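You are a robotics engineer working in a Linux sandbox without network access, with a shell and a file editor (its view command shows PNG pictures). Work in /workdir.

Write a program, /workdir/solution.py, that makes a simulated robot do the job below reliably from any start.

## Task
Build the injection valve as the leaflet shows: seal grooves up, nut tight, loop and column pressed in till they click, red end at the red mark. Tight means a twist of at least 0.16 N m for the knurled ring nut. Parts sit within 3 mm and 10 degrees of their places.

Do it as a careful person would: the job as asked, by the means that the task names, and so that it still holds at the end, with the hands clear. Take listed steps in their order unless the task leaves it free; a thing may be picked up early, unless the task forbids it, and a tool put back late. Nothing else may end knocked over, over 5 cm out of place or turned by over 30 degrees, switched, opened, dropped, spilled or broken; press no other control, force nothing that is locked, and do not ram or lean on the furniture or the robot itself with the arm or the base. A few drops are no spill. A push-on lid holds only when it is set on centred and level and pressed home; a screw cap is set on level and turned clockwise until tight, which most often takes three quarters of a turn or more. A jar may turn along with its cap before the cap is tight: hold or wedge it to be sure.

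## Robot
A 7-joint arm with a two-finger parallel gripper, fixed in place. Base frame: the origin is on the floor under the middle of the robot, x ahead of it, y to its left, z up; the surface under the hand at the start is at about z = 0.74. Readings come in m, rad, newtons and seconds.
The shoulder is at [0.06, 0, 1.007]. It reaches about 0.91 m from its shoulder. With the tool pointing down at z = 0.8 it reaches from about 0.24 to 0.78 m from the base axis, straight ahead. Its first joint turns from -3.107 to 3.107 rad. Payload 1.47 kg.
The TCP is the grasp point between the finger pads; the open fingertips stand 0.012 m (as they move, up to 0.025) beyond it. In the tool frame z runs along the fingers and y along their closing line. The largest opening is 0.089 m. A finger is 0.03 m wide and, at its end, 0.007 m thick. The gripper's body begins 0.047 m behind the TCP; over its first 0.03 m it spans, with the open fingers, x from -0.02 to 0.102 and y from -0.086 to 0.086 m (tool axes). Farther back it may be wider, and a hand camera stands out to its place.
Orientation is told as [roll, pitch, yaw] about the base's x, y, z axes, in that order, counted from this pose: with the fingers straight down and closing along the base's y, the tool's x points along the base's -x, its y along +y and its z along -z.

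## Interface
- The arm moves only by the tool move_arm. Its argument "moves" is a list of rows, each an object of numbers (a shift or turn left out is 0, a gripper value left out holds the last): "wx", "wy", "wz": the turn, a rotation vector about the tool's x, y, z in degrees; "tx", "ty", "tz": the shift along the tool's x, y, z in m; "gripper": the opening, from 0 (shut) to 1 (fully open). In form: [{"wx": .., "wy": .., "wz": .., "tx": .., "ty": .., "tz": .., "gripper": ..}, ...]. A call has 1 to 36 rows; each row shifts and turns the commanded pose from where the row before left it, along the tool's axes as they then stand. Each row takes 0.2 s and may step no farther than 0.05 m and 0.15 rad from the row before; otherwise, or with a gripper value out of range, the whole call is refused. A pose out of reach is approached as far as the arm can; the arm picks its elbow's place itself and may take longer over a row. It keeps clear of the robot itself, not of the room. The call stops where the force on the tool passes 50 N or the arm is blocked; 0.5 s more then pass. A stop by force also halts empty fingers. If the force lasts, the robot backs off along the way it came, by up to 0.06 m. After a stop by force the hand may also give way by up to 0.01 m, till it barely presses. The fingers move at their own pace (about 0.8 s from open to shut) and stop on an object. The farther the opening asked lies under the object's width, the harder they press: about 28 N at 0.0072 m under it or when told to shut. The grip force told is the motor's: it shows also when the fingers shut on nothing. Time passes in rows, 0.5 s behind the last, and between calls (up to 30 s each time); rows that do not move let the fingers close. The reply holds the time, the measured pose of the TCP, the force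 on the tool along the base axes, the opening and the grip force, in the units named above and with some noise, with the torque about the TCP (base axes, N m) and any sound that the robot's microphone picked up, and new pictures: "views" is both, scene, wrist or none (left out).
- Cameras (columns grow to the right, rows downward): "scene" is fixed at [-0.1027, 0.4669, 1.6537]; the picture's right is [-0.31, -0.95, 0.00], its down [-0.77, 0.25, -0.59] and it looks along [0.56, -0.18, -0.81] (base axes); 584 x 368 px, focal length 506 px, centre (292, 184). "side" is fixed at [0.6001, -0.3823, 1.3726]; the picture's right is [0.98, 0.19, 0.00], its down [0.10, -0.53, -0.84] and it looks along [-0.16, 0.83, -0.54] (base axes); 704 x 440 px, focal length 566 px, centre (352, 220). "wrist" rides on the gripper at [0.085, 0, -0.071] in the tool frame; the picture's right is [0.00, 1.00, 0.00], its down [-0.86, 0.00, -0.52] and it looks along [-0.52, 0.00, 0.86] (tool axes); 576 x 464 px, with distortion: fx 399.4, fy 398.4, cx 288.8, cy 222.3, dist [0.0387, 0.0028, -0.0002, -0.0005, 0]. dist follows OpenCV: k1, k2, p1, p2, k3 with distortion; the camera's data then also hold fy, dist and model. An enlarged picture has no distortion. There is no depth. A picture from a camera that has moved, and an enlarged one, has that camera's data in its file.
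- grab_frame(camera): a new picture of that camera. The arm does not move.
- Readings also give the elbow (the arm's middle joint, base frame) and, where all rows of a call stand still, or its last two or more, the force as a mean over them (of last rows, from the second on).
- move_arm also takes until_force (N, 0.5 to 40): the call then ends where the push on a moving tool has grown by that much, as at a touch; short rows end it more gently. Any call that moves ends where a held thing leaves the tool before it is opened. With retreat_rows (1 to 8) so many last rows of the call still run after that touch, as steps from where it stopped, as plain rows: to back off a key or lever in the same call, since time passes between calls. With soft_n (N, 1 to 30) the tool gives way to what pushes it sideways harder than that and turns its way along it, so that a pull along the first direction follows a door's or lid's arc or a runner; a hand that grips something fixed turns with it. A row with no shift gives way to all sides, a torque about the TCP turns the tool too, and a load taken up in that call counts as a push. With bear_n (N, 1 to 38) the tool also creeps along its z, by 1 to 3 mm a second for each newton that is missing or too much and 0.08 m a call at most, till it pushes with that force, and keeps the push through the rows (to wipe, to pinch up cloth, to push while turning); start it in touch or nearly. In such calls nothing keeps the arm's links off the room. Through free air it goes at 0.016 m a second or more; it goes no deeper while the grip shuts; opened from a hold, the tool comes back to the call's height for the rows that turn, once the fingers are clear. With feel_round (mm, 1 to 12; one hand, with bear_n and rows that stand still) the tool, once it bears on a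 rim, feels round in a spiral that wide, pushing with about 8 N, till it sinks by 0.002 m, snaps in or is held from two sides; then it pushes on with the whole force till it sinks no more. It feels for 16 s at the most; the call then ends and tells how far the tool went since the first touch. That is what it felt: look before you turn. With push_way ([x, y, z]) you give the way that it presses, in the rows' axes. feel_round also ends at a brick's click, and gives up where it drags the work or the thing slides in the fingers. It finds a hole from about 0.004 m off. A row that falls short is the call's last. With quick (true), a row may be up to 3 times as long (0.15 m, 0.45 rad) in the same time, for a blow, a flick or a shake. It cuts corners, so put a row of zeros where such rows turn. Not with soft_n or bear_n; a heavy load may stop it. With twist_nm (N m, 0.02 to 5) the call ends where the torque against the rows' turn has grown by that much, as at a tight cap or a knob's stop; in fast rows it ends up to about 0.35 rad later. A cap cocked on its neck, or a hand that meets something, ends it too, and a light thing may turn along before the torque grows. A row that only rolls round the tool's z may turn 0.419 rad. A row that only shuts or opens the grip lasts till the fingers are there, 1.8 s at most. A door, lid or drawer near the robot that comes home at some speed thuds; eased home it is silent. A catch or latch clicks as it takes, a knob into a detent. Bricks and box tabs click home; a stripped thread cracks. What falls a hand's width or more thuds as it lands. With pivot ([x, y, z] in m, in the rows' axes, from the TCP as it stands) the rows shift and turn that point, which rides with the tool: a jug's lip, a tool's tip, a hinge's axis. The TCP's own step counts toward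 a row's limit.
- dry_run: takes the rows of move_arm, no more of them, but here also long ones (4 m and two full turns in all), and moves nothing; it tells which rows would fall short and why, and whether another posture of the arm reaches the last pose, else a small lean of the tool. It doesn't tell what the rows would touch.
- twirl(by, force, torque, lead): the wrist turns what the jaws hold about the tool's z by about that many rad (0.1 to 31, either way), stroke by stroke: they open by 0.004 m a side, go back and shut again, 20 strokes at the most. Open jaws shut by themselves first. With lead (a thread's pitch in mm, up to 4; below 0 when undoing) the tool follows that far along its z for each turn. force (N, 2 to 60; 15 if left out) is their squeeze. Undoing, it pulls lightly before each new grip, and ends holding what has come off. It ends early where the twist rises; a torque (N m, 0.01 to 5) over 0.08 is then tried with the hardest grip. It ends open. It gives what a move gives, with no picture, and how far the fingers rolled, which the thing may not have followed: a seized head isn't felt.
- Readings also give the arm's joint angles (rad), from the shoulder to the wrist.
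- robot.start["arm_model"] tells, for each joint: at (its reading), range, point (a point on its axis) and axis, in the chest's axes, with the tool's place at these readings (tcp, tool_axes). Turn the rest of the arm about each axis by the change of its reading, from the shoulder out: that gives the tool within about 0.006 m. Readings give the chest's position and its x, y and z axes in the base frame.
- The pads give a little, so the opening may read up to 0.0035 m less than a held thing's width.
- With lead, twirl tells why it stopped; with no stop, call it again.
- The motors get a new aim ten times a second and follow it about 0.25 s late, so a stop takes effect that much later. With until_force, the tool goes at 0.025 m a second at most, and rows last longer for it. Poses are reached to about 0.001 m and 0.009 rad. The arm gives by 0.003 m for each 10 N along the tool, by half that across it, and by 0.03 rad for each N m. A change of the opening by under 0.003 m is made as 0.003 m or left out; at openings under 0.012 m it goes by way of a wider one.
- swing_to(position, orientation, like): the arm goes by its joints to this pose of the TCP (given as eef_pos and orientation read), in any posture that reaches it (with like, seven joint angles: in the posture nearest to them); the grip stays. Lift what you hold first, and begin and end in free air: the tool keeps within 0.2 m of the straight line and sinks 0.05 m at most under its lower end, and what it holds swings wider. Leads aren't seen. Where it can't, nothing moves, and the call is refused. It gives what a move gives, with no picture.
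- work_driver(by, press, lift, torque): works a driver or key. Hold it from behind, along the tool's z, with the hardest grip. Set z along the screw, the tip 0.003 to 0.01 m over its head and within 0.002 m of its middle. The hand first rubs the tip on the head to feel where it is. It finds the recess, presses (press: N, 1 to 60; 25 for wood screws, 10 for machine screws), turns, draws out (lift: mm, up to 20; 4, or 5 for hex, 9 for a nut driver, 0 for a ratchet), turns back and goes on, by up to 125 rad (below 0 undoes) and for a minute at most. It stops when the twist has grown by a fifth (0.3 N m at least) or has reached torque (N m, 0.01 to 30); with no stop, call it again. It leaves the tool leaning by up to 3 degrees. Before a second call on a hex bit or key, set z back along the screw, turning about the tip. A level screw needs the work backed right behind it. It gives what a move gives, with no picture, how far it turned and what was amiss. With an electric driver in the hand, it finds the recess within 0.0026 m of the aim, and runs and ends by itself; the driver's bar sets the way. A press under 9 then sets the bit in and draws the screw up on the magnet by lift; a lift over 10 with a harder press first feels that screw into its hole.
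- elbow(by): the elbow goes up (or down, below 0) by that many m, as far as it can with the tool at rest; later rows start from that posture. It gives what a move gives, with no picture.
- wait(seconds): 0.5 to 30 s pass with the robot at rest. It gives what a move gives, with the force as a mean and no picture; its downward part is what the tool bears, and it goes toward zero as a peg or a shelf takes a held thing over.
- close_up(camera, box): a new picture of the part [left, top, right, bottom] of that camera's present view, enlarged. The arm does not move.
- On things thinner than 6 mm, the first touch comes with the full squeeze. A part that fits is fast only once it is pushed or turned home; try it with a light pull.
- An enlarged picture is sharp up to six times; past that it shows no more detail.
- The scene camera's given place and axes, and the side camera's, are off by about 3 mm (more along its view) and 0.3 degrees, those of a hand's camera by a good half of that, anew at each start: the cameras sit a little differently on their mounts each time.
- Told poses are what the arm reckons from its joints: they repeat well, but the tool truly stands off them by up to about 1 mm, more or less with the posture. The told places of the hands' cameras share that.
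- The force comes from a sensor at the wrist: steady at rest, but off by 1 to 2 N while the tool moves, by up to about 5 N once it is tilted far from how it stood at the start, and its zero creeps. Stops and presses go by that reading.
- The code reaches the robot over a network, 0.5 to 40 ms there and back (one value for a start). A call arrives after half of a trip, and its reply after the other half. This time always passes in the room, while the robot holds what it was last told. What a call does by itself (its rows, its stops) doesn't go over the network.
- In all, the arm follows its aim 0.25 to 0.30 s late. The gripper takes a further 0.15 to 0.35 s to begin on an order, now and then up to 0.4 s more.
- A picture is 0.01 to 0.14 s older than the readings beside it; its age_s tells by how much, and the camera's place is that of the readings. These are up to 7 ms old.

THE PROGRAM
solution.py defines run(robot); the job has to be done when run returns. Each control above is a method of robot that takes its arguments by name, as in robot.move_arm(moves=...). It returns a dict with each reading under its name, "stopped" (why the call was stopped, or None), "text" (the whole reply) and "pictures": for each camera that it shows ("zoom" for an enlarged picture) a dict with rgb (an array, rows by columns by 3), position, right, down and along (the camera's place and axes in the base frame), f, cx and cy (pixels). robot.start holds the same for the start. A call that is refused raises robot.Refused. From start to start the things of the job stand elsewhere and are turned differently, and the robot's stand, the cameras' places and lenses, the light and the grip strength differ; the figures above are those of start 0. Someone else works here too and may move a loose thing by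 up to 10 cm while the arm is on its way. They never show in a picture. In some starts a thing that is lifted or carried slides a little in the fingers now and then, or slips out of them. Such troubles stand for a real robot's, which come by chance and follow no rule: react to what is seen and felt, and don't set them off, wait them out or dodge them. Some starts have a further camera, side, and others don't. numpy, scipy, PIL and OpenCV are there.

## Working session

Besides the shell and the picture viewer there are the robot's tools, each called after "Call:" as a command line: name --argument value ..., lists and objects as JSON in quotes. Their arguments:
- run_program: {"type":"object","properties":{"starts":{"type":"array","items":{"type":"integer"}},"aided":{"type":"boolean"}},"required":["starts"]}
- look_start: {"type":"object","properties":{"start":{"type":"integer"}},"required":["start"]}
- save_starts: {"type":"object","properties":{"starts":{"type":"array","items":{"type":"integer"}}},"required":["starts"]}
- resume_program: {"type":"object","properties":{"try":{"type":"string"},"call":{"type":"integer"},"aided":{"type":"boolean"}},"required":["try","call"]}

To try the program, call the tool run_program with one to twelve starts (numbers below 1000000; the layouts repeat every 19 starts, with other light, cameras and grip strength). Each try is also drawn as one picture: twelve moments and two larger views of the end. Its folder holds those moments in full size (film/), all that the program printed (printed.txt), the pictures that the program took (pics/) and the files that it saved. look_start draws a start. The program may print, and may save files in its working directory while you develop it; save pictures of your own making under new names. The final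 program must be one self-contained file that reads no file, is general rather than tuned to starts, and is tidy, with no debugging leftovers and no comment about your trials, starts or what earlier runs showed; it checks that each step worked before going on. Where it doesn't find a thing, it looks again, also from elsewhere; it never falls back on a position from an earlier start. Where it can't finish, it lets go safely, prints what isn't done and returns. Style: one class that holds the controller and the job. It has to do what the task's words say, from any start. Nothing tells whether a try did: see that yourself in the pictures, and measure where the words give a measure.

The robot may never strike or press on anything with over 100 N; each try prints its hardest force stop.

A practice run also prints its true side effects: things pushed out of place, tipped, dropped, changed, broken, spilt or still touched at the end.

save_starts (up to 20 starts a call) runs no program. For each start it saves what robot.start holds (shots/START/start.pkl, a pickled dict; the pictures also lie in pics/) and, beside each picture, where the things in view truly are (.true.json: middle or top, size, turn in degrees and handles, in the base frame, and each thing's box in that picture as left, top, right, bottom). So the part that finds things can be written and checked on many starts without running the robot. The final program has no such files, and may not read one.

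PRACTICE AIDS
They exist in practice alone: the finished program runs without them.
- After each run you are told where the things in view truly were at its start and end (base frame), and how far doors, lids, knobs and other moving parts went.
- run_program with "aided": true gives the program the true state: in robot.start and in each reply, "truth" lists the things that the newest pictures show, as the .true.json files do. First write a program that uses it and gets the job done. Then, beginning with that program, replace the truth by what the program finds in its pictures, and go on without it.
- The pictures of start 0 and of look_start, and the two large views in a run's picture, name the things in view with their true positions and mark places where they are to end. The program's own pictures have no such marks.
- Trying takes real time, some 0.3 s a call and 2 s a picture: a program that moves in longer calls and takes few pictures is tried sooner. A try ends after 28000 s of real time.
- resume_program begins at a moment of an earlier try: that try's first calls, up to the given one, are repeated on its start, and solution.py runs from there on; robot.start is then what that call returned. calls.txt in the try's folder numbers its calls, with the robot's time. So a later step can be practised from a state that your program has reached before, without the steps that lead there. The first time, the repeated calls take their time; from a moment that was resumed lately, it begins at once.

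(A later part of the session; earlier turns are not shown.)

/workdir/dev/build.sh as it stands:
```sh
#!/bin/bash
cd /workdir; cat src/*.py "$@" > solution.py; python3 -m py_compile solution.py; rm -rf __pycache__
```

```bash
cd /workdir && sed -n 1,450p src/g_job.py
```

```text
# ---------------------------------------------------------------- the controller and the job

# Overhead stations: bearing from the shoulder in degrees, and distance from it.
OVERHEAD = [(0, 440), (28, 440), (56, 440), (62, 710), (42, 710), (22, 710), (2, 710)]
FARTHER = [(-22, 680), (-35, 440), (30, 560), (85, 440), (85, 680)]
# Stations round the valve: bearing from straight outwards, and elevation.
ALL_ROUND = [(-2.1, 1.03), (-1, 1.35), (0, 1.03), (1, 1.35), (2.1, 1.03)]
SLANTING = [(0.9, 0.85), (-0.9, 0.85), (2.1, 0.95), (-2.1, 0.95)]
SQUEEZE, HOVER, SHOVE = 7.5, 20, 45
ON_TABLE = (2, 2, 0.6, 0, 0, 0.05)
ANYHOW = (2, 2, 2, 0.04, 0.04, 0.05)
UNSURE = (3, 3, 7, 0.05, 0.05, 0.05)
SWINGS = [0, *np.outer([0.1, 0.2, *np.arange(0.35, 1.8, 0.13)], BOTH).ravel()]
NUDGES = [(0, 0), (0, 0), (0.8, 0.8), (-0.8, -0.8)]
WIGGLE = [(*1.3 * min(k / 8, 1, (20 - k) / 4) * np.array([np.cos(k * PI / 4), np.sin(k * PI / 4)]),
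           -min(k, 3.5)) for k in range(1, 21)]


class ValveBuilder:
    """A step that fails raises RuntimeError; the part is then looked for and tried again."""

    def __init__(self, robot):
        self.robot = robot
        self.arm = arm_of(robot.start)
        self.shoulder = self.arm["points"][1]
        self.reading = robot.start
        self.tool = self.aim = tool_pose(robot.start)
        self.first_view = view_of(robot.start["pictures"]["wrist"])
        self.mount = np.eye(4)
        self.places = {}
        self.last_seen = {}
        self.footprint = []
        self.overhead = []
        self.strange = np.zeros((0, 3))
        self.shunned = []
        self.holding = self.held = self.held_width = None
        self.current = None
        self.clicked = set()
        self.done = set()

    # ------------------------------------------------------------ moving

    @property
    def width(self):
        return 1000 * self.reading["width"]

    def note(self, reading, aim=None, trust=1.0):
        """Take in a reply; tells whether the call ran to its end.  The arm settles a little
        beside its aim, so the aim that is kept leans to the measured pose only by `trust`."""
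        self.reading, self.tool = reading, tool_pose(reading)
        if "snap" in reading["text"] or "click" in reading["text"]:
            self.clicked.add(self.current)
        whole = not reading["stopped"] and "out of reach" not in reading["text"]
        if whole and aim is not None:
            miss = inverse(aim) @ self.tool
            self.aim = aim @ shift(*trust * miss[:3, 3]) @ turn(*trust * rotation_of(miss))
        else:
            self.aim = self.tool
        if self.holding and ("left the tool" in reading["text"]
                             or self.width < self.held_width - 4):
            self.last_seen[self.holding], self.holding = self.tool @ self.held, None
            raise RuntimeError("it slipped out of the fingers")
        return whole

    def follow(self, poses, opening=None, trust=0.4, **options):
        for begin in range(0, len(poses), 36):
            batch = poses[begin:begin + 36]
            rows = rows_through(self.aim, batch)
            if opening is not None:
                rows[0]["gripper"] = float(np.clip(opening / FULL_OPENING, 0, 1))
            if not self.note(self.robot.move_arm(moves=rows, **options), batch[-1], trust):
                return False
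        return True

    def move(self, pose, pitch=20, **options):
        return self.follow(between(self.aim, pose, pitch), **options)

    def set_fingers(self, opening):
        self.follow([self.aim], opening, 0)

    def swing(self, pose):
        """Go to a pose in free air by the joints, into the posture that plans rely on."""
        joints = posture(self.arm, pose)
        if joints is None:
            return False
        angles = Rotation.from_matrix((pose @ LEVEL_TOOL)[:3, :3]).as_euler("xyz")
        try:
            return self.note(self.robot.swing_to(position=(pose[:3, 3] / 1000).tolist(),
                                                 orientation=angles.tolist(),
                                                 like=joints.tolist()))
        except self.robot.Refused:
            return False

    def raised(self, pose, height):
        """The pose taken up to that height, and towards the shoulder as far as reach demands."""
        pose = shift(z=max(height - pose[2, 3], 0)) @ pose
        inward = (self.shoulder - pose[:3, 3]) * [1, 1, 0]
        for k in np.arange(0, 0.2, 0.01):
            if posture(self.arm, shift(*k * inward) @ pose, -0.1) is not None:
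                return shift(*k * inward) @ pose
        return pose

    def route(self, pose, roll, opening):
        """The way up and across to over the pose that clears everything, as low as that allows."""
        best, least = None, np.inf
        pitch, lowest, room = (25, TABLE + 50, 18) if self.holding else (40, TABLE + 100, 7)
        for height in np.arange(max(min(self.tool[2, 3], pose[2, 3]), lowest), TABLE + 520, 15):
            if height / 30 > least:
                break
            top, over = self.raised(self.aim, height), self.raised(pose, height)
            across = between(top, over, 15, 0.1, roll)
            cost = height / 30
            for step in across[::-1]:
                if cost < least:
                    cost = max(cost, height / 30 + 30 * (room - self.gap(step, opening)),
                               height / 30 + room + 3 - self.strange_gap(step, opening))
            if cost < least:
                least = cost
                best = between(self.aim, top, 25) + between(top, over, pitch, roll=roll)
        return best

    def travel(self, pose, opening=None):
        """Go to a pose over everything that stands about; the last of a descent is felt."""
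        joints = posture(self.arm, pose, 0)
        if joints is None:
            raise RuntimeError("a pose is out of reach")
        if abs(self.reading["joint angles"][2]) > 0.45 and not self.holding:
            self.move(self.raised(self.aim, TABLE + 290), 40)
            self.swing(self.raised(pose, TABLE + 290))
        change = joints - self.reading["joint angles"]
        roll = change[6] - change[0] - change[2] * np.cos(joints[1])
        way, low = self.route(pose, roll, max(self.width, opening or 0)), TABLE + 100
        way += [step for step in between(way[-1], pose, 25) if step[2, 3] > low]
        if self.follow(way, opening, 0.7) and pose[2, 3] <= low:
            self.move(pose, 5, until_force=8)
        if np.linalg.norm(self.tool[:3, 3] - pose[:3, 3]) > 12:
            self.shunned.append(self.tool)
            self.move(shift(z=25) @ self.aim, 5)
            raise RuntimeError("the arm was held up on its way")

    def settle(self, pose):
        """Go to a pose close by, and once more if the tool still stands beside it."""
        if (self.move(pose, 5, until_force=8)
                and np.linalg.norm(self.tool[:2, 3] - pose[:2, 3]) > 0.7):
            self.move(pose, 5)

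    # ------------------------------------------------------------ room

    def things(self, *but):
        return [(MODELS[name], pose) for name, pose in self.places.items() if name not in but]

    def hand(self, opening, shut_to=None):
        """Boxes round the hand and, unless a grip is being tried, round what it holds."""
        boxes = hand_boxes(opening, shut_to)
        if self.holding and shut_to is None:
            points = apply(self.held, MODELS[self.holding]["skin"])
            boxes.append(tuple(np.c_[points.min(0), points.max(0)].ravel()))
        return tuple(boxes)

    def gap(self, tool, opening, shut_to=None, but=None):
        """How far the hand keeps from the known things; the table is known most surely."""
        boxes = self.hand(opening, shut_to)
        gap = apply(tool, box_corners(boxes))[:, 2].min() - TABLE
        gap += 4 * (gap > 1.2)
        for thing, pose in self.things(but):
            local = inverse(tool) @ pose
            if gap > 0 and np.linalg.norm(apply(local, thing["middle"])) < thing["radius"] + 220:
                gap = min(gap, box_gap(boxes, apply(local, thing["skin"])))
        return gap

    def strange_gap(self, tool, opening):
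        return box_gap(self.hand(opening), apply(inverse(tool), self.strange))

    def risk(self, tool, opening):
        """The cost of coming near strange things, or near a pose in which the hand was stopped."""
        unlike = [np.linalg.norm((tool - pose)[:3] * [120, 120, 120, 1]) for pose in self.shunned]
        return (max(0, 8 - self.strange_gap(tool, opening)) ** 2 / 10
                + sum(max(0, 11 - distance / 10) for distance in unlike))

    def is_open(self, tool, opening, name):
        """Whether the hand can pass through this pose on its way to or from a part."""
        return (posture(self.arm, tool) is not None and self.gap(tool, opening, opening, name) > 1
                and self.strange_gap(tool, opening) > -3)

    def may_reach(self, tool, width):
        """A quick test: the hand points downwards, clears the table and is within arm's length."""
        return (tool[2, 2] < -0.4 and np.linalg.norm(apply(tool, WRIST) - self.shoulder) < REACH
                and apply(tool, box_corners(self.hand(width + 5, width)))[:, 2].min() > TABLE + 1.2)

    def best_goal(self, name, held, width, goals, least=np.inf, slack=1.2):
        """(cost, goal) for the goal to which the hand brings a part most easily."""
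        best, options = None, [(goal, goal @ inverse(held)) for goal in goals]
        for goal, tool in sorted(options, key=lambda o: o[1][:2, 0] @ (self.shoulder - o[1][:3, 3])[:2]):
            cost = 20 * (1 + tool[2, 2]) ** 2
            if cost >= least or not self.may_reach(shift(z=slack) @ tool, width):
                continue
            joints = posture(self.arm, tool, 0.3 - slack / 10)
            if joints is not None and cost + abs(joints[6]) / 3 < least:
                gap = self.gap(tool, width + 5, width, name)
                cost += abs(joints[6]) / 3 + cramped(gap + 1.5 + slack) + self.risk(tool, width + 5)
                if cost < least and all(self.is_open(pose, width + 5, name)
                                        for pose in (shift(z=70) @ tool, tool @ shift(z=-40))):
                    least, best = cost, goal
        return least, best

    def plan(self, name, goals, least):
        """The best grip for taking the part to one of `goals(held)`, or None."""
        pose, best = self.places[name], None
        for cost, held, width in grips_of(name, pose):
            if cost >= least:
                break
            tool = pose @ inverse(held)
            if not self.may_reach(tool, width) or not any(
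                    self.may_reach(goal @ inverse(held), width) for goal in goals(held)):
                continue
            squeeze, opening = min(
                (cramped(self.gap(tool, width + spare, width, name)) + extra, width + spare)
                for spare, extra in ((10, 0), (5, 1.5)))
            joints = posture(self.arm, tool, 0.2) if cost + squeeze < least else None
            if joints is None:
                continue
            cost += squeeze + abs(joints[6]) / 4 + self.risk(tool, opening)
            onward, goal = self.best_goal(name, held, width, goals(held), least - cost, 0)
            back = max(35, fingertip(width) - apply(held, MODELS[name]["skin"])[:, 2].min() + 12)
            if goal is not None and self.is_open(tool @ shift(z=-back), opening, name):
                least = cost + onward
                best = dict(held=held, width=width, opening=opening, back=back, goal=goal)
        return best

    def surroundings(self, name):
        """Points on everything but the part."""
        return np.vstack([self.strange] + [apply(pose, thing["skin"])
                                           for thing, pose in self.things(name)])

    def free_spot(self, name):
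        """A roomy, handy place on the table, among the places where things stood."""
        start = (self.tool if self.holding else self.places[name])[:2, 3]
        others = cKDTree(self.surroundings(name)[:, :2])

        def cost(spot):
            return (3 * max(0, 90 - others.query(spot)[0]) + 0.25 * np.linalg.norm(spot - start)
                    + abs(np.linalg.norm(spot - self.shoulder[:2]) - 480))

        return min((a + k * (b - a) for a, b in itertools.combinations(self.footprint, 2)
                    for k in np.linspace(0, 1, 7)), key=cost)

    def spot_goals(self, name, spot, tilt, bearings):
        """Goals for laying the part down at that tilt, its top towards one of the bearings."""
        def goals(held):
            level = turn(z=PI / 2) if name == "loop" else squared(held)
            poses = [turn(z=bearing) @ turn(y=tilt) @ turn(z=a) @ level
                     for bearing in bearings for a in (HALVES if tilt else [0])]
            if name in REVERSIBLE:
                poses += [p @ turned_over(REVERSIBLE[name]) for p in poses]
            return [shift(*spot, TABLE - apply(p, MODELS[name]["skin"])[:, 2].min()) @ p
                    for p in poses]

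        return goals

    def seat(self, name):
        return self.places["base"] @ PARTS[name]["seat"] if name in PARTS else self.places["base"]

    def seat_goals(self, name):
        return lambda held: twins(name, shift(z=PARTS[name]["short"]) @ self.seat(name), held)

    def detours(self, name):
        """Ways to lay a part down so that it can be taken again better, the best first:
        those that leave it standing, and those that leave it lying."""
        spot, spec = self.free_spot(name), PARTS[name]
        inward = np.arctan2(*(self.shoulder[:2] - spot)[::-1])
        leans = [] if name in CLICKING else sorted({0, spec["rights"] / 2, spec["rights"]})
        side = spec["tilts"][name not in CLICKING]
        bearings = [[PI, 2, -2]] if name == "column" else np.outer((0.4, 1.0, 1.6), BOTH)
        return ([self.spot_goals(name, spot, lean, inward + np.arange(8) * PI / 4) for lean in leans],
                [self.spot_goals(name, spot, tilt, inward + np.array(asides))
                 for tilt in (side, side + 0.1) for asides in bearings])

    def choose_grip(self, name):
        """An easy grip that takes the part to its seat; else one that leads to such a grip;
        else an awkward one; else one that at least lays it down differently; else None."""
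        seat, (standing, lying) = self.seat_goals(name), self.detours(name)
        steady = standing if PARTS[name]["rights"] else []
        for goals, limit in [(seat, 9)] + [(way, 25) for way in (*steady, seat, *standing, *lying)]:
            grip = self.plan(name, goals, limit)
            if grip and (goals is seat or abs(grip["goal"] - self.places[name])[:3, 2:].max(0)
                         @ [100, 1] > 40):
                return dict(grip, detour=None if goals is seat else goals)
        return None

    # ------------------------------------------------------------ seeing

    def fingers(self):
        return [(hand_model(self.width), self.tool)]

    def in_the_way(self, *but):
        things = self.things(*but) + self.fingers()
        if self.holding not in (None, *but):
            things.append((MODELS[self.holding], self.tool @ self.held))
        return things

    def overview(self):
        return view_of(self.robot.grab_frame(camera="wrist")["pictures"]["wrist"], self.mount)

    def close_up(self, points, margin):
        """An enlarged view of the points."""
        camera = self.tool @ inverse(self.arm["tool"]) @ self.first_view["told"] @ self.mount
        pixels, scale = project(dict(self.first_view, camera=camera), points)
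        low, high, size = pixels.min(0), pixels.max(0), self.first_view["size"]
        span = size * np.clip(((high - low + 2 * margin / scale.mean()) / size).max(), 1 / 6, 1)
        corner = np.clip((low + high - span) / 2, 0, size - span)
        box = np.round([*corner, *corner + span]).astype(int).tolist()
        return view_of(self.robot.close_up(camera="wrist", box=box)["pictures"]["zoom"], self.mount)

    def refine(self, name, pose, views, play, doubt):
        """(share, pose) of a thing that is nearly there, but may be spun by up to `play`."""
        thing, others = MODELS[name], self.in_the_way(name)
        play = min(play, {"column": PI / 6, "loop": 0.3}.get(name, PI / 2))
        if len(thing["marks"]):
            pose = spin(thing, pose, views[0], np.arange(-play, play, 0.045), others)
        pose, share, _ = polish(thing, pose, views, doubt, others=others, rough=thing["rough"])
        if doubt is ANYHOW:
            level, score, _ = polish(thing, levelled(name, pose), views, ON_TABLE, others=others,
                                     rough=thing["rough"])
            if score > share - 0.06:
                share, pose = score, level
        if name == "nut" and abs(pose[2, 2]) < 0.7 and not knurl_agrees(views[0], pose):
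            share /= 2
        return share, facing(name, views[0], pose)

    def fit(self, name, pose, view, reach, doubt):
        """Fit a resting thing that may be off by `reach`: (share, pose)."""
        thing, others = MODELS[name], self.in_the_way(name)
        pose = sweep(thing, pose, view, reach, others=others)[1]
        if abs(pose[2, 2]) < 0.97 or name in ("base", "stand"):
            pose = wheel(thing, pose, view, apply(pose, thing["middle"]),
                         np.arange(-0.2, 0.201, 0.01), 0.8)
            pose = sweep(thing, pose, view, 3, others=others)[1]
        return self.refine(name, pose, [view], PI / 2, doubt)

    def sight(self, name, pose, reach):
        """Look closely at a thing that should rest at about this pose: (share, pose)."""
        points = apply(pose, MODELS[name]["skin"])
        view = self.close_up(points, reach)
        plain = abs(pose[2, 2]) > 0.995 and points[:, 2].min() < TABLE + 20
        return self.fit(name, pose, view, reach, ON_TABLE if plain else ANYHOW)

    def landing(self, name, lie, key, view, pixel):
        """Where a key that is seen at the pixel is, if its thing lies like that on whatever
        is under it; None if that is out of reach."""
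        height = apply(resting(name, lie), key[1])[2]
        ray = cast(view, pixel, TABLE + height + np.arange(130, -1, -1))
        hit = np.zeros(len(ray), bool)
        for thing, pose in self.things(name):
            hit |= within(thing["solid"], apply(inverse(pose), ray - (height - 0.4) * UP), -0.1)
        point = ray[max(hit.argmax() - 1, 0)] if hit.any() else ray[-1]
        return point if 200 < np.linalg.norm((point - self.shoulder)[:2]) < 930 else None

    def leads(self, name, view, ignored=False):
        """(key, pixel) for the patches of a thing's colours that no other loose part explains."""
        covered = shadow_of(view, self.fingers() + self.things(name, "base", "stand", "loop"), 2)
        return [(key, pixel) for key in KEYS[name]
                for pixel in patches(view, key[0], *key[2:], covered | ignored)
                if not covered[int(pixel[1]), int(pixel[0])]]

    def can_be(self, name, pose):
        """Whether there is room for a part in that pose."""
        thing = MODELS[name]
        core = thing["middle"] + 0.85 * (thing["skin"] - thing["middle"])
        core = apply(pose, core[fills(thing, core)])
        sunk = core[:, 2] < TABLE - 3
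        for other, place in self.things(name):
            sunk |= fills(other, apply(inverse(place), core), -0.5)
        return sunk.mean() < 0.08

    def spot(self, name, view, leads):
        """(share, pose) of the best find of a thing that rests on the table as it usually does."""
        lie, found, best = (FLAT if name in CLICKING else 0, 0), [], (0.0, None)
        for key, pixel in leads:
            point = self.landing(name, lie, key, view, pixel)
            if point is not None and point[2] < TABLE + apply(resting(name, lie), key[1])[2] + 1:
                found += guesses(name, lie, view, key, point)
        for pose in itertools.islice(distinct(found, 0.47), 2):
            if best[0] < 0.8:
                best = max(best, self.sight(name, pose, 6), key=first)
        return best

    def make_out(self, name, key, view, pixel):
        """(share, pose) of a part that may lie in any way, with that key at the pixel."""
        thing, others, found = MODELS[name], self.in_the_way(name), []
        tilts = [*PARTS[name]["tilts"], *np.arange(0.3, FLAT if name in FLAT_RINGS else PI, 0.3)]
        lies = list(itertools.product(tilts, np.arange(0, PI, PI / 5) if name == "loop" else [0]))
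        points = [self.landing(name, lie, key, view, pixel) for lie in lies]
        if any(point is None for point in points):
            return 0.0, None
        room = np.linalg.norm(thing["skin"] - key[1], axis=1).max()
        view = self.close_up(np.stack(points), room + 8)
        for lie, point in zip(lies, points):
            found += guesses(name, lie, view, key, point, 1.0)
        best = 0.0, None
        for pose in itertools.islice(distinct(found, 0.35), 8):
            if best[0] < 0.8:
                pose = tumble(thing, pose, view, others)[1]
                share, pose = self.refine(name, pose, [view], PI / 2, UNSURE)
                if share > best[0] and self.can_be(name, shift(z=5) @ pose):
                    best = share, pose
        return best

    def pin_down(self, name, pose, view):
        """(share, pose) of a part in this view and another one together, which tells its height
        and unmasks look-alikes."""
        thing, middle = MODELS[name], apply(pose, MODELS[name]["middle"])
        ray = middle - view["camera"][:3, 3]
        self.travel(self.above(middle, np.copysign(150, np.cross(middle - self.shoulder, ray)[2])))
        other = self.close_up(apply(pose, thing["skin"]), 16)
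        axes = [ray / np.linalg.norm(ray), 0.1 * other["camera"][:3, 1]]
        pose = sweep(thing, pose, other, 25, axes, self.in_the_way(name))[1]
        share, pose = self.refine(name, pose, [view, other], 0.3, ANYHOW)
        return share * self.can_be(name, shift(z=1) @ pose), pose

    def look_for(self, name, view, leads):
        """Follow up the leads in a view from above; tells whether the part was found."""
        finds = [self.spot(name, view, leads)]
        for key, pixel in [lead for lead in leads if lead[0][0] != "dot"][:8]:
            if max(finds, key=first)[0] < 0.75:
                finds.append(self.make_out(name, key, view, pixel))
        poses = itertools.islice(distinct(finds, max(0.48, max(finds, key=first)[0] - 0.15)), 3)
        sights = [(pose, self.close_up(apply(pose, MODELS[name]["skin"]), 8)) for pose in poses]
        share, pose = max([(0.0, None)] + [self.pin_down(name, *sight) for sight in sights], key=first)
        if share > 0.48:
            self.places[name] = pose
        return name in self.places

    def overhead_pose(self, bearing, distance, height=500):
        point = self.shoulder + distance * np.array([np.cos(bearing), np.sin(bearing), 0])
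        return station(point * [1, 1, 0] + TABLE * UP, height, bearing, PI / 2)

    def above(self, point, aside):
        """An overhead station that far to the left of a point."""
        x, y, _ = point - self.shoulder
        distance = np.clip(np.hypot(x, y) - 30, 400, 720)
        return self.overhead_pose(np.arctan2(y, x) + aside / distance, distance, 400)

    def views_beside(self):
        """Views from two places near this one, by which to tell heights."""
        pose = self.aim
        left = pose[:3, 1]
        for step in (65 * left, 30 * left + 58 * np.cross(UP, left)):
            self.move(shift(*step) @ pose, 40)
            yield self.overview()
```

```bash
cd /workdir && sed -n 451,900p src/g_job.py; cat dev/hooks.py dev/p_drop2.py dev/lg.sh dev/ev.sh
```

```text
    def survey(self):
        """Find every thing from above, and map what else stands about."""
        shares, sights = {name: 0.55 for name in KEYS if name != "loop"}, []
        for bearing, distance in OVERHEAD + FARTHER:
            if len(sights) >= len(OVERHEAD) and len(self.places) == len(KEYS):
                break
            pose = self.overhead_pose(np.radians(bearing), distance)
            if not self.swing(pose):
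                continue
            view = dict(self.overview(), station=pose)
            for name in [name for name in shares if shares[name] < 0.8]:
                share, pose = self.spot(name, view, self.leads(name, view))
                if share > shares[name]:
                    shares[name], self.places[name] = share, pose
            if "stand" in self.places:
                self.places["loop"] = self.places["stand"] @ LOOP_IN_STAND
            sights.append((view, self.fingers(), list(self.views_beside())))
        if "base" not in self.places:
            raise RuntimeError("the valve's base was not found")
        self.footprint = [pose[:2, 3] for pose in self.places.values()]
        self.strange = pillars(np.vstack([
            relief(view, beside, shadow_of(view, self.things() + fingers, 6))
            for view, fingers, beside in sights]))
        for view, _, _ in sights:
            view["tone"][shadow_of(view, self.things("base"), 2)] = 0
            self.overhead.append(view)

    def search(self, name):
        """Look for a part that is not where it was: first where the table has changed since
        the survey, beginning near its last place, and then everywhere."""
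        self.move(self.raised(self.aim, TABLE + 230))
        near = self.last_seen.get(name, self.places["base"])[:3, 3]
        stations = [(view["station"], view) for view in sorted(
            self.overhead, key=lambda view: np.linalg.norm(view["camera"][:3, 3] - near))]
        stations += [(self.above(near, aside), None) for aside in (0, 130, -130)]
        stations += [(self.overhead_pose(np.radians(b), d), None) for b, d in FARTHER + OVERHEAD]
        for pose, before in stations:
            if posture(self.arm, pose) is None:
                continue
            self.travel(pose, FULL_OPENING)
            view = self.overview()
            ignored = before is not None and unchanged(view, before)
            if name == "loop":
                share, pose = self.spot("stand", view, self.leads("stand", view, ignored))
                if share > 0.7:
                    self.places.update(stand=pose, loop=pose @ LOOP_IN_STAND)
                    return
            if self.look_for(name, view, self.leads(name, view, ignored)):
                return
        raise RuntimeError("it was not found")

    def walk_round(self, point, stations):
        """Take the camera to each of the stations round a point that has room and is in reach."""
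        outward = np.arctan2(*(point - self.shoulder)[1::-1])
        for bearing, elevation in stations:
            for distance in (240, 300):
                pose = station(point, distance, outward + bearing, elevation)
                if posture(self.arm, pose) is not None and self.gap(pose, self.width) > 12:
                    self.travel(pose)
                    yield
                    break

    def calibrate(self):
        """Look at the base from several sides, to learn how the camera sits on the hand."""
        sights, base = [], self.places["base"]
        for _ in self.walk_round(apply(base, [45, 0, 60]), ALL_ROUND):
            view = self.close_up(apply(base, MODELS["base"]["edges"][:, :3]), 12)
            found = self.fit("base", base, view, 10, [2, 2, 2, 0, 0, 0.02])[1]
            _, share, matches = polish(MODELS["base"], found, [view], [1, 1, 1, 0.005, 0.005, 0.01],
                                       others=self.in_the_way("base"))
            if share > 0.5:
                sights.append(matches)
        if len(sights) < 2:
            raise RuntimeError("the valve's base was not made out")
        self.mount, self.places["base"] = calibrate(base, sights)
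        for view in self.overhead:
            view["camera"] = view["told"] @ self.mount

    def measure_held(self):
        """See how the part sits in the fingers by now: it may have rolled, slid or swung."""
        thing, axes, others = MODELS[self.holding], self.tool[:3, :3], self.fingers()
        pose = self.tool @ self.held
        view = self.close_up(apply(pose, thing["skin"]), 10)

        def slid(start, reach):
            return sweep(thing, start, view, reach, axes.T[::2], others)

        if self.holding == "column":
            pose = spin(thing, pose, view, np.arange(-PI / 6, PI / 6, 0.05), others)
        if self.holding == "loop":
            pose = max((swivel(pose, roll * pose[:3, 1], apply(pose, COIL))
                        for roll in np.arange(-12, 13) * 0.03), key=lambda p: slid(p, 8)[0])
        best, found = 0.4, pose
        for swing in (None, *SWINGS):
            start, loose, size = pose, 1 if swing is None else 2.5, abs(swing or 0)
            if swing is not None:
                start = slid(swivel(pose, swing * axes[:, 1], apply(self.tool, [0, 0, 20])),
                             12 + 10 * size)[1]
            doubt = np.array([1.2, 0.5, 0.8, 0.008, 0.025, 0.02]) * [loose, 1, loose, 1, loose, 1]
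            start, share, _ = polish(thing, start, [view], doubt, axes, others, thing["rough"])
            share -= min(0.3 * size + 0.01 * np.linalg.norm(start[:3, 3] - pose[:3, 3]), 0.17)
            if share > best + 0.04:
                best, found = share, start
            if best > (0.88 if swing is None else 0.8 if size < 0.4 else 0.62):
                break
        if PARTS[self.holding]["turns"]:
            share, spun = self.refine(self.holding, found, [view], 0.35, [0.3] * 3 + [0.01] * 3)
            found = spun if share > best + (0.05 if self.holding == "loop" else -0.02) else found
        self.held = inverse(self.tool) @ found

    def drift_of(self, mate, around):
        """The motion that takes a thing of the valve from its seat to where it is seen."""
        seat, view = self.seat(mate), self.close_up(around, 6)
        doubt = [0.7, 0.7, 0.15, 0, 0, 0.015 if mate in PARTS else 0.002]
        seen, share, _ = polish(MODELS[mate], seat, [view], doubt, others=self.in_the_way(mate))
        seen = shift(z=seat[2, 3] - seen[2, 3]) @ seen
        return seen @ inverse(seat) if share > 0.55 else np.eye(4)

    # ------------------------------------------------------------ handling

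    def shoves(self, name):
        """(cost, tool pose, way, whether it drags) for moving a part into the open with the
        shut fingertips: by a push at its foot or its top, or by a drag from above."""
        points = apply(self.places[name], MODELS[name]["skin"][::3])
        middle, low, high = points.mean(0), points[:, 2].min(), points[:, 2].max()
        top = points[points[:, 2] > high - 1.5].mean(0)
        others, goal = cKDTree(self.surroundings(name)), self.free_spot(name)
        hinge = np.cross(middle - self.shoulder, UP)
        for bearing in np.arange(16) * PI / 8:
            ahead = np.array([np.cos(bearing), np.sin(bearing), 0])
            way, left = SHOVE * ahead, np.cross(UP, ahead)
            room = [others.query(points + k * way + 2 * UP)[0].min() for k in (0.3, 0.6, 1)]
            cost = (np.linalg.norm((middle + way)[:2] - goal) / 30
                    - min(room[0], 3) - min(room[1], 3) - min(room[2], 30) / 6)
            places = [(0, middle, low + 2.5), (1.5, middle + 7 * left, low + 2.5),
                      (1.5, middle - 7 * left, low + 2.5), (2, top, high - 5), (3, top, high)]
            for (extra, point, height), lean, yaw in itertools.product(places, (0, 0.3, 0.6),
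                                                                       np.arange(8) * PI / 4):
                tool = turn(*lean * hinge / np.linalg.norm(hinge)) @ turn(z=yaw) @ LEVEL_TOOL
                height -= apply(tool, box_corners(self.hand(0)))[:, 2].min()
                tool = shift(*(point - fingertip(0) * tool[:3, 2])[:2], height) @ tool
                yield cost + extra + 4 * lean, tool, way, extra == 3

    def shove(self, name):
        """Move a part that can't be gripped where it lies."""
        points = apply(self.places[name], MODELS[name]["skin"][::3])
        for _, tool, way, drags in sorted(self.shoves(name), key=first):
            while not drags and box_gap(self.hand(0), apply(inverse(tool), points)) < 3:
                tool = shift(*-way / SHOVE) @ tool
            if all(self.is_open(pose, 0, name) and self.risk(pose, 0) < 5
                   for pose in (tool, shift(*way / 2) @ tool, shift(*way) @ tool)):
                self.travel(shift(z=6) @ tool, 0)
                self.last_seen[name] = self.places.pop(name)
                self.move(shift(z=-3 * drags) @ tool, 1, until_force=3)
                self.move(shift(*way - 1.2 * drags * UP) @ self.aim, 3, until_force=4 + 5 * drags)
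                self.move(shift(*-0.1 * way * (not drags) + 60 * UP) @ self.aim, 10)
                return
        self.last_seen[name] = self.places.pop(name)
        raise RuntimeError("there is no way to get at it")

    def pick(self, name, grip):
        """Take the part; False if a last look shows that it lies otherwise than planned."""
        before, held, back = self.places[name], grip["held"], grip["back"]
        self.travel(before @ inverse(held) @ shift(z=-back), grip["opening"])
        self.last_seen[name] = self.places.pop(name)
        share, pose = self.sight(name, before, 10)
        if share < 0.5:
            return False
        self.places[name] = pose
        if abs(pose[2, 2]) < 0.7 and name != "loop":
            change = inverse(before) @ pose
            held = held @ turn(z=np.arctan2(change[1, 0], change[0, 0]))
        tool = pose @ inverse(held)
        change = held @ inverse(before) @ tool
        if np.linalg.norm(change[:3, 3]) > 7 or np.linalg.norm(rotation_of(change)) > 0.15:
            return False
        self.settle(tool @ shift(z=6 - back))
        self.move(tool, 4, until_force=6)
        if np.linalg.norm(self.tool[:3, 3] - tool[:3, 3]) < 3:
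            self.set_fingers(grip["width"] - SQUEEZE)
        self.places.pop(name)
        if abs(self.width - grip["width"] + 1) > 3:
            self.shunned.append(self.tool)
            self.let_go(grip["opening"], back)
            raise RuntimeError("the fingers missed it")
        self.holding, self.held, self.held_width = name, inverse(self.tool) @ pose, self.width
        self.clicked.discard(name)
        self.held = shift(y=-apply(self.held, MODELS[name]["middle"])[1] / 2) @ self.held
        self.move(shift(z=10) @ self.aim, 3)
        return True

    def let_go(self, opening, back):
        if self.holding:
            self.places[self.holding] = self.tool @ self.held
        self.holding = None
        self.set_fingers(opening)
        self.move(self.aim @ shift(z=-back), 10)

    def hover(self, goals, height):
        """Carry the held part over the best of the goals, and measure it there: that goal."""
        for _ in range(2):
            goal = self.best_goal(self.holding, self.held, self.held_width, goals(self.held))[1]
            if goal is None:
                raise RuntimeError("it sits badly in the fingers")
            self.travel(shift(z=height) @ goal @ inverse(self.held))
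            self.measure_held()
            miss = inverse(shift(z=height) @ goal) @ self.tool @ self.held
            if np.linalg.norm(miss[:3, 3]) < 6 and np.linalg.norm(rotation_of(miss)) < 0.08:
                break
        return goal

    def put_down(self, goals):
        goal = self.hover(goals, HOVER)
        self.settle(shift(z=5) @ goal @ inverse(self.held))
        self.move(shift(z=-4) @ goal @ inverse(self.held), 1, until_force=3.5)
        name = self.holding
        self.let_go(self.held_width + 16, 45)
        self.last_seen[name] = self.places.pop(name)

    def fetch(self, name):
        """Get the part into the fingers, by way of the table if it can't go straight in;
        False if it turns out to be in its seat."""
        for _ in range(7):
            if name not in self.places:
                self.search(name)
            if self.is_seated(name):
                return False
            grip = self.choose_grip(name)
            if grip is None:
                self.shove(name)
            elif self.pick(name, grip):
                if not grip["detour"]:
                    return True
                self.put_down(grip["detour"])
        raise RuntimeError("it could not be brought into a fit position")

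    # ------------------------------------------------------------ the job

    def offset(self, name, pose):
        """How far a part is beside and above its seat, and by what angle it is off."""
        seat = self.seat(name)
        if name in REVERSIBLE and pose[2, 2] < 0:
            pose = pose @ turned_over(REVERSIBLE[name])
        angle = angle_between(pose[:3, 2], seat[:3, 2])
        if PARTS[name]["turns"]:
            angle = max(angle, abs(wrap(angle_between(pose[:3, 0], seat[:3, 0]), PI)))
        way = pose[:3, 3] - seat[:3, 3]
        return np.hypot(*way[:2]), way[2], angle

    def is_seated(self, name):
        """Whether the part is in its seat; the nut need not be screwed down for that."""
        if name not in self.places:
            return False
        beside, height, angle = self.offset(name, self.places[name])
        return beside < 2.3 and -2.5 < height < (9 if name == "nut" else 2) and angle < 0.11

    def lower(self, tool):
        """Feel down to the tool pose, circling lightly on whatever stops it: whether it arrived."""
        for tries_left in (2, 1, 0):
            self.move(shift(z=-2) @ tool, 0.8, trust=0, until_force=3)
            height = self.tool[2, 3] - tool[2, 3]
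            if height < 2 or not tries_left:
                return height < 2
            self.follow([shift(*step) @ shift(z=height) @ tool for step in WIGGLE], trust=0)

    def insert(self, name):
        """Lower the held part into its seat and leave it there."""
        spec = PARTS[name]
        entry = spec["entry"] - spec["short"]
        for nudge in NUDGES:
            goal = self.hover(self.seat_goals(name), entry + HOVER)
            drift = self.drift_of(spec["mate"], apply(goal, MODELS[name]["skin"]))
            tool = shift(*nudge) @ drift @ goal @ inverse(self.held)
            self.settle(shift(z=entry + 2.5) @ tool)
            if self.lower(tool):
                self.let_go(self.held_width + 7, 40)
                return
            self.move(shift(z=entry + HOVER) @ tool, 6)
        raise RuntimeError("it doesn't go in")

    def inspect(self, name):
        """See how a part sits on the valve; tells whether it was made out."""
        thing, pose, others = MODELS[name], self.places[name], self.in_the_way(name)
        view = self.close_up(apply(pose, thing["skin"]), 12)
        across = np.cross(view["camera"][:3, 2], UP)
        axes = [across / np.linalg.norm(across), UP]
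        seat = apply(self.seat(name), thing["middle"])
        best = 0.0
        for start in (shift(*seat - apply(pose, thing["middle"])) @ pose, pose,
                      sweep(thing, pose, view, 9, axes, others)[1]):
            if name == "column":
                start = spin(thing, start, view, np.arange(0, PI / 3, 0.05), others)
            found, share, _ = polish(thing, start, [view], [0.7, 0.7, 2, 0.02, 0.02, 0.03],
                                     others=others, rough=thing["rough"])
            if share > max(best, 0.45) + 0.04:
                best, self.places[name] = share, facing(name, view, found)
        return best > 0

    def confirm(self, name):
        """Whether a part is in its seat; while it doesn't seem to be, look from other sides.
        One that isn't made out counts as lost."""
        middle = apply(self.seat(name), MODELS[name]["middle"])
        for _ in itertools.chain([None], itertools.islice(self.walk_round(middle, SLANTING), 2)):
            seen = self.inspect(name)
            if seen and self.is_seated(name):
                return True
        if not seen:
            self.last_seen[name] = self.places.pop(name)
        return False

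    def over_seat(self, name, height):
        """The upright tool pose at that height over a part's seat, closing across it."""
        seat = self.places["base"] @ shift(*PARTS[name]["seat"][:3, 3] + height * UP)
        turns = [PI] if name == "column" else np.arange(12) * PI / 6
        return max((seat @ turn(z=a) @ LEVEL_TOOL for a in turns),
                   key=lambda tool: tool[:2, 0] @ (tool[:3, 3] - self.shoulder)[:2])

    def tighten(self):
        """Run the nut down its thread, and feel that it holds the twist."""
        tool = self.over_seat("nut", 48 + self.offset("nut", self.places["nut"])[1])
        self.travel(shift(z=40) @ tool, 68)
        self.move(tool, 4, until_force=6)
        for _ in range(3):
            if not self.note(self.robot.twirl(by=12, force=25, torque=TIGHT, lead=THREAD_PITCH)):
                break
        self.set_fingers(55 - SQUEEZE)
        self.follow([self.aim @ turn(z=0.02 * k) for k in range(1, 25)], twist_nm=TIGHT)
        tight = bool(self.reading["stopped"]) and self.width > 50
        self.let_go(68, 45)
        self.places["nut"] = self.seat("nut")
        if not self.confirm("nut") or not tight or self.offset("nut", self.places["nut"])[1] > 2:
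            raise RuntimeError("it is not tight")

    def press_home(self, name):
        """Push the part down with the shut fingertips, harder each time, till it clicks.
        Under load the hand strays outwards, so it is aimed a little inwards."""
        tool = self.over_seat(name, CLICKING[name] + fingertip(0))
        inward = (self.shoulder - tool[:3, 3]) * [1, 1, 0]
        way = 0.4 * inward / np.linalg.norm(inward) - UP
        self.travel(shift(z=14) @ tool, 0)
        self.set_fingers(0)
        self.settle(shift(z=4) @ tool)
        self.move(tool, 1, trust=0, until_force=8)
        for depth in (6, 11, 16, 21, 26, 30):
            if name in self.clicked or self.reading["ft_force"][2] > 32:
                break
            self.move(shift(*depth * way) @ tool, 1, trust=0, until_force=25)
        self.move(shift(z=3) @ tool, 2, trust=0)
        self.move(shift(z=40) @ tool, 10, opening=45)
        self.confirm(name)
        if name not in self.clicked:
            raise RuntimeError("it didn't click")

    def install(self, name):
        self.current = name
        if self.holding or self.fetch(name):
            self.insert(name)
            self.confirm(name)
        if self.is_seated(name) and name == "nut":
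            self.tighten()
        if self.is_seated(name) and name in CLICKING and name not in self.clicked:
            self.press_home(name)
        if not self.is_seated(name):
            raise RuntimeError("it doesn't sit in its place")

    def check_over(self):
        """Look once more at the parts that later work may have disturbed."""
        self.done -= {name for name in ("loop", "column", "vial") if not self.confirm(name)}

    def free_hand(self):
        """Lay down what is held, if need be just as it hangs in the fingers."""
        if not self.holding:
            return
        name = self.holding
        self.move(shift(z=15) @ self.aim, 5)
        hanging = self.tool @ self.held
        hanging[:3, 3] = 0
        hanging[:3, 3] = *self.free_spot(name), TABLE - apply(hanging, MODELS[name]["skin"])[:, 2].min()
        for goals in itertools.chain(*self.detours(name), [lambda held: [hanging]]):
            if self.best_goal(name, self.held, self.held_width, goals(self.held))[1] is not None:
                self.put_down(goals)
                break

    def attempt(self, step, *arguments):
        try:
            step(*arguments)
        except (RuntimeError, self.robot.Refused) as trouble:
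            print(f"{step.__name__} {' '.join(arguments)}: {trouble}")
            return False
        return True

    def withdraw(self):
        """Leave the hand empty and clear; what it still holds is lowered till it rests."""
        if self.holding:
            self.move(shift(z=TABLE - self.aim[2, 3]) @ self.aim, 3, until_force=3.5)
            self.let_go(self.held_width + 16, 45)
        self.move(self.raised(self.aim, TABLE + 260))

    def assemble(self):
        """Fit the parts that are not yet done, in their order; tells whether all went in."""
        for name in PARTS:
            for _ in range(7):
                if name in self.done or self.attempt(self.install, name):
                    self.done.add(name)
                    break
                self.attempt(self.free_hand)
            else:
                return False
        return True

    def build(self):
        ready = self.attempt(self.survey) and any(self.attempt(self.calibrate) for _ in range(2))
        if ready and self.assemble():
            self.attempt(self.check_over)
            self.assemble()
        self.attempt(self.withdraw)
        undone = [spec["label"] for name, spec in PARTS.items() if name not in self.done]
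        print("Not fitted: " + ", ".join(undone) if undone else "The valve is built.")


def run(robot):
    ValveBuilder(robot).build()


# ======== dev hooks
import time as _time, pickle as _pickle
np.set_printoptions(suppress=True, precision=2, linewidth=200)
_B = ValveBuilder
_S = dict(n=0, t0=_time.process_time())
def _p(pose):
    return f"{np.round(pose[:3,3],1)} y{np.degrees(np.arctan2(pose[1,0],pose[0,0])):.1f} t{np.degrees(np.arccos(np.clip(abs(pose[2,2]),0,1))):.1f}"
def _rel(self, pose):
    return _p(inverse(self.places['base']) @ pose) if 'base' in self.places else _p(pose)
def _draw(view, thing, pose, others, tag):
    im = view['rgb'][:, :, ::-1].copy()
    for u, v in outline(thing, pose, view, others)[1]:
        cv2.circle(im, (int((u - .5) * 16), int((v - .5) * 16)), 16, (0, 0, 255), -1, cv2.LINE_AA, 4)
    _S['n'] += 1
    cv2.imwrite(f"o{_S['n']:03d}_{tag}.jpg", im)
    return _S['n']
_polish = polish
def polish(thing, pose, views, doubt, axes=np.eye(3), others=(), rough=0.0):
    out = _polish(thing, pose, views, doubt, axes, others, rough)
    name = [k for k, m in MODELS.items() if m is thing][0]
    n = _draw(views[0], thing, out[0], others, name)
    d = inverse(pose) @ out[0]
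    print(f"   o{n} {name} {out[1]:.2f} n{sum(len(m[1]) for m in out[2])} {_p(out[0])} d{np.round(out[0][:3,3]-pose[:3,3],1)}")
    return out
def _wrap(name, after):
    old = getattr(_B, name)
    def new(self, *a, **k):
        t = _time.process_time()
        out = old(self, *a, **k)
        msg = after(self, out, *a, **k)
        if msg: print(f"[{self.reading['t']:.0f}{' cpu%.0f' % (_time.process_time()-t) if _time.process_time()-t > 1 else ''}] {name.replace('note', '')} {msg}")
        return out
    setattr(_B, name, new)
def _state(self):
    r = self.reading
    h = f" part {_rel(self, self.tool @ self.held)}" if self.holding else f" tool {_p(self.tool)}"
    return f"F{np.array(r['ft_force'])} T{np.round(r['torque'],3).tolist()} w{self.width:.1f}{h}"
def _note(self, out, reading, *a):
    _S['calls'] = _S.get('calls', 0) + 1
    extra = [l for l in reading['text'].split('\n') if not l.startswith(('t:', 'eef_pos', 'orientation', 'ft_force', 'torque', 'width', 'finger_force', 'joint angles', 'elbow', 'chest', 'joints allow', 'mean force', 'stops so far'))]
    extra = ' | '.join(l for l in extra if l.strip())
    extra = extra.split('; the commanded')[0].replace('the force on the tool changed by as much as was asked', 'FORCE')
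    if extra or self.holding or self.width < 2: return f"{_state(self)} :: {extra[:260]}"
_wrap('note', _note)
_tl = lambda p: f"{np.degrees(np.arccos(np.clip(-p[2,2],-1,1)))*np.sign(p[2,0]):.0f}"
_wrap('shove', lambda s, o, n: f"{n} {_p(s.tool)}")
_wrap('choose_grip', lambda s, o, n: f"{n} NONE" if o is None else f"{n} {'DETOUR ' + _p(o['goal']) if o['detour'] else 'direct'} tilt {_tl(s.places[n] @ inverse(o['held']))}>{_tl(o['goal'] @ inverse(o['held']))} open {o['opening']:.0f} held {_p(o['held'])}")
_NAMES = dict(bearing='thrust bearing', rotor='rotor shaft', seal='rotor seal', ring='stator ring', stator='stator', nut='knurled ring nut', loop='sample loop', column='trap column', vial='waste vial', stand='valve parts stand')
def _err(name, pose):
    tr = _S.get('truth') or []
    tr = tr.get('things', []) if isinstance(tr, dict) else tr
    for t in tr:
        if t['name'] == _NAMES.get(name):
            return f" ERR{np.round(apply(pose, MODELS[name]['middle']) - 1000 * np.array(t['centre']), 1)} true y{t['yaw']} t{t.get('tilt')}"
    return ''
_view_of = view_of
class _Spy:
    def __init__(s, r): s.r = r
    def __getattr__(s, k):
        f = getattr(s.r, k)
        if k not in ('close_up', 'grab_frame'): return f
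        def g(**kw):
            o = f(**kw); _S['truth'] = o.get('truth'); return o
        return g
_wrap('survey', lambda s, o: '; '.join(f"{k} {_p(v)}" for k, v in s.places.items()))
_wrap('search', lambda s, o, n: f"{n} {_p(s.places[n])} up{s.places[n][2,2]:.1f}" + _err(n, s.places[n]))
_wrap('calibrate', lambda s, o: f"mount {s.mount[:3,3]} {1000*rotation_of(s.mount)} base {_p(s.places['base'])}")
_wrap('measure_held', lambda s, o, *a, **k: f"held {_p(s.held)}" + _err(s.holding, s.tool @ s.held))
_wrap('inspect', lambda s, o, n: f"{n} " + (str(np.round(s.offset(n, s.places[n]), 2)) + _err(n, s.places[n]) if o else 'lost'))
_wrap("drift_of", lambda s, o, m, *a: f"{m} {np.round((o @ s.seat(m))[:2,3]-s.seat(m)[:2,3],2)} yaw{np.degrees(rotation_of(o)[2]):.1f}")
_wrap('press_home', lambda s, o, *a: f"{s.clicked} {_state(s)}")
_wrap('put_down', lambda s, o, *a: "put down")
def _done(s, o, step, *a):
    _pickle.dump({k: v for k, v in s.__dict__.items() if k not in ('robot', 'overhead', 'first_view')} | dict(overhead=[{k: v[k] for k in ('camera', 'told', 'f', 'centre', 'size', 'station')} for v in s.overhead]), open(f"state_{s.reading['t']:.0f}.pkl", 'wb'))
    return f"=== {a} {o}" if a else None
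_wrap('attempt', _done)
_wrap('pin_down', lambda s, o, n, p, v: f"{n} {o[0]:.2f}" + _err(n, o[1]))
for _n in ('survey', 'calibrate', 'install', 'free_hand'):
    getattr(_B, _n).__name__ = _n
_run = run
def run(robot):
    import contextlib, traceback
    with open('log.txt', 'w') as f, contextlib.redirect_stdout(f):
        try: _run(_Spy(robot))
        except Exception: traceback.print_exc(file=f); raise
    print(' | '.join(l.strip() for l in open('log.txt') if l[0] not in '[ ')[:900])


# ======== dev: forced drops within the real build
_follow = _B.follow
_R = None
def _drop_follow(self, poses, opening=None, trust=0.4, **o):
    global _R
    if _R is None: _R = np.random.default_rng(int(abs(self.robot.start['eef_pos'][0] * 1e5)) + SEED)
    n = self.holding
    if n and trust == 0.7 and len(poses) > 3 and n not in _S.setdefault('dropped', set()):
        _S['dropped'].add(n)
        if _R.random() < CHANCE.get(n, CHANCE['other']):
            k = int(_R.integers(1, max(2, len(poses) * 0.7)))
            _follow(self, poses[:max(k - 2, 0)] or [self.aim], None, trust)
            print(f"[{self.reading['t']:.0f}] FORCED DROP {n} {k}/{len(poses)}")
            _follow(self, poses[max(k - 2, 0):k + 2], self.held_width + 14, trust)
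            self.last_seen[n], self.holding = self.tool @ self.held, None
            raise RuntimeError("FD")
    return _follow(self, poses, opening, trust, **o)
_B.follow = _drop_follow
SEED = 1
CHANCE = dict(other=0.4, loop=1, rotor=0.6)
#!/bin/bash
# lg.sh run from-pattern lines
sed -n "/$2/,\$p" /workdir/runs/$1/log.txt | grep -v "${4:-^   o}" | cut -c1-210 | head -n $3
#!/bin/bash
# ev.sh run [from] [lines] : events only
sed -n "/${2:-survey}/,\$p" /workdir/runs/$1/log.txt | grep -v "^   o\|^   make\| :: $\|stopped in row [0-9]*: FORCE$\|attempt ===\|measure_held\|drift_of\|put_down\|pin_down.*True\|survey\|calibrate" | sed 's/ T\[[^]]*\]//; s/ open [0-9]* held.*//; s/choose_grip/grip/; s/  */ /g' | cut -c1-140 | head -n ${3:-100}
```

```bash
cd /workdir && dev/build.sh dev/hooks.py && cp -r src /tmp/src_bak10 && ls runs | tail -3; cat dev/sub.py
```

```text
028_start7
029_start0
029_start10
def sub(p,a,b):
    p='/workdir/src/'+{'a':'a_geometry','b':'b_models','c':'c_fit','d':'d_find','e':'e_arm','f':'f_plan','g':'g_job'}[p]+'.py'
    s=open(p).read(); assert s.count(a)==1,(p,s.count(a),a); open(p,'w').write(s.replace(a,b))
def swap(name,new,p='g'):
    """replace a whole def (method or function)"""
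    import re
    p='/workdir/src/'+{'a':'a_geometry','b':'b_models','c':'c_fit','d':'d_find','e':'e_arm','f':'f_plan','g':'g_job'}[p]+'.py'
    L=open(p).read().split('\n')
    i=[k for k,l in enumerate(L) if re.match(r'\s*def '+name+r'\(',l)]; assert len(i)==1,(name,i); i=i[0]
    ind=len(L[i])-len(L[i].lstrip()); j=i+1
    while j<len(L) and (not L[j].strip() or len(L[j])-len(L[j].lstrip())>ind): j+=1
    while not L[j-1].strip(): j-=1
    L[i:j+(0 if new else 1)]=new.strip('\n').split('\n') if new else []
    open(p,'w').write('\n'.join(L))
```

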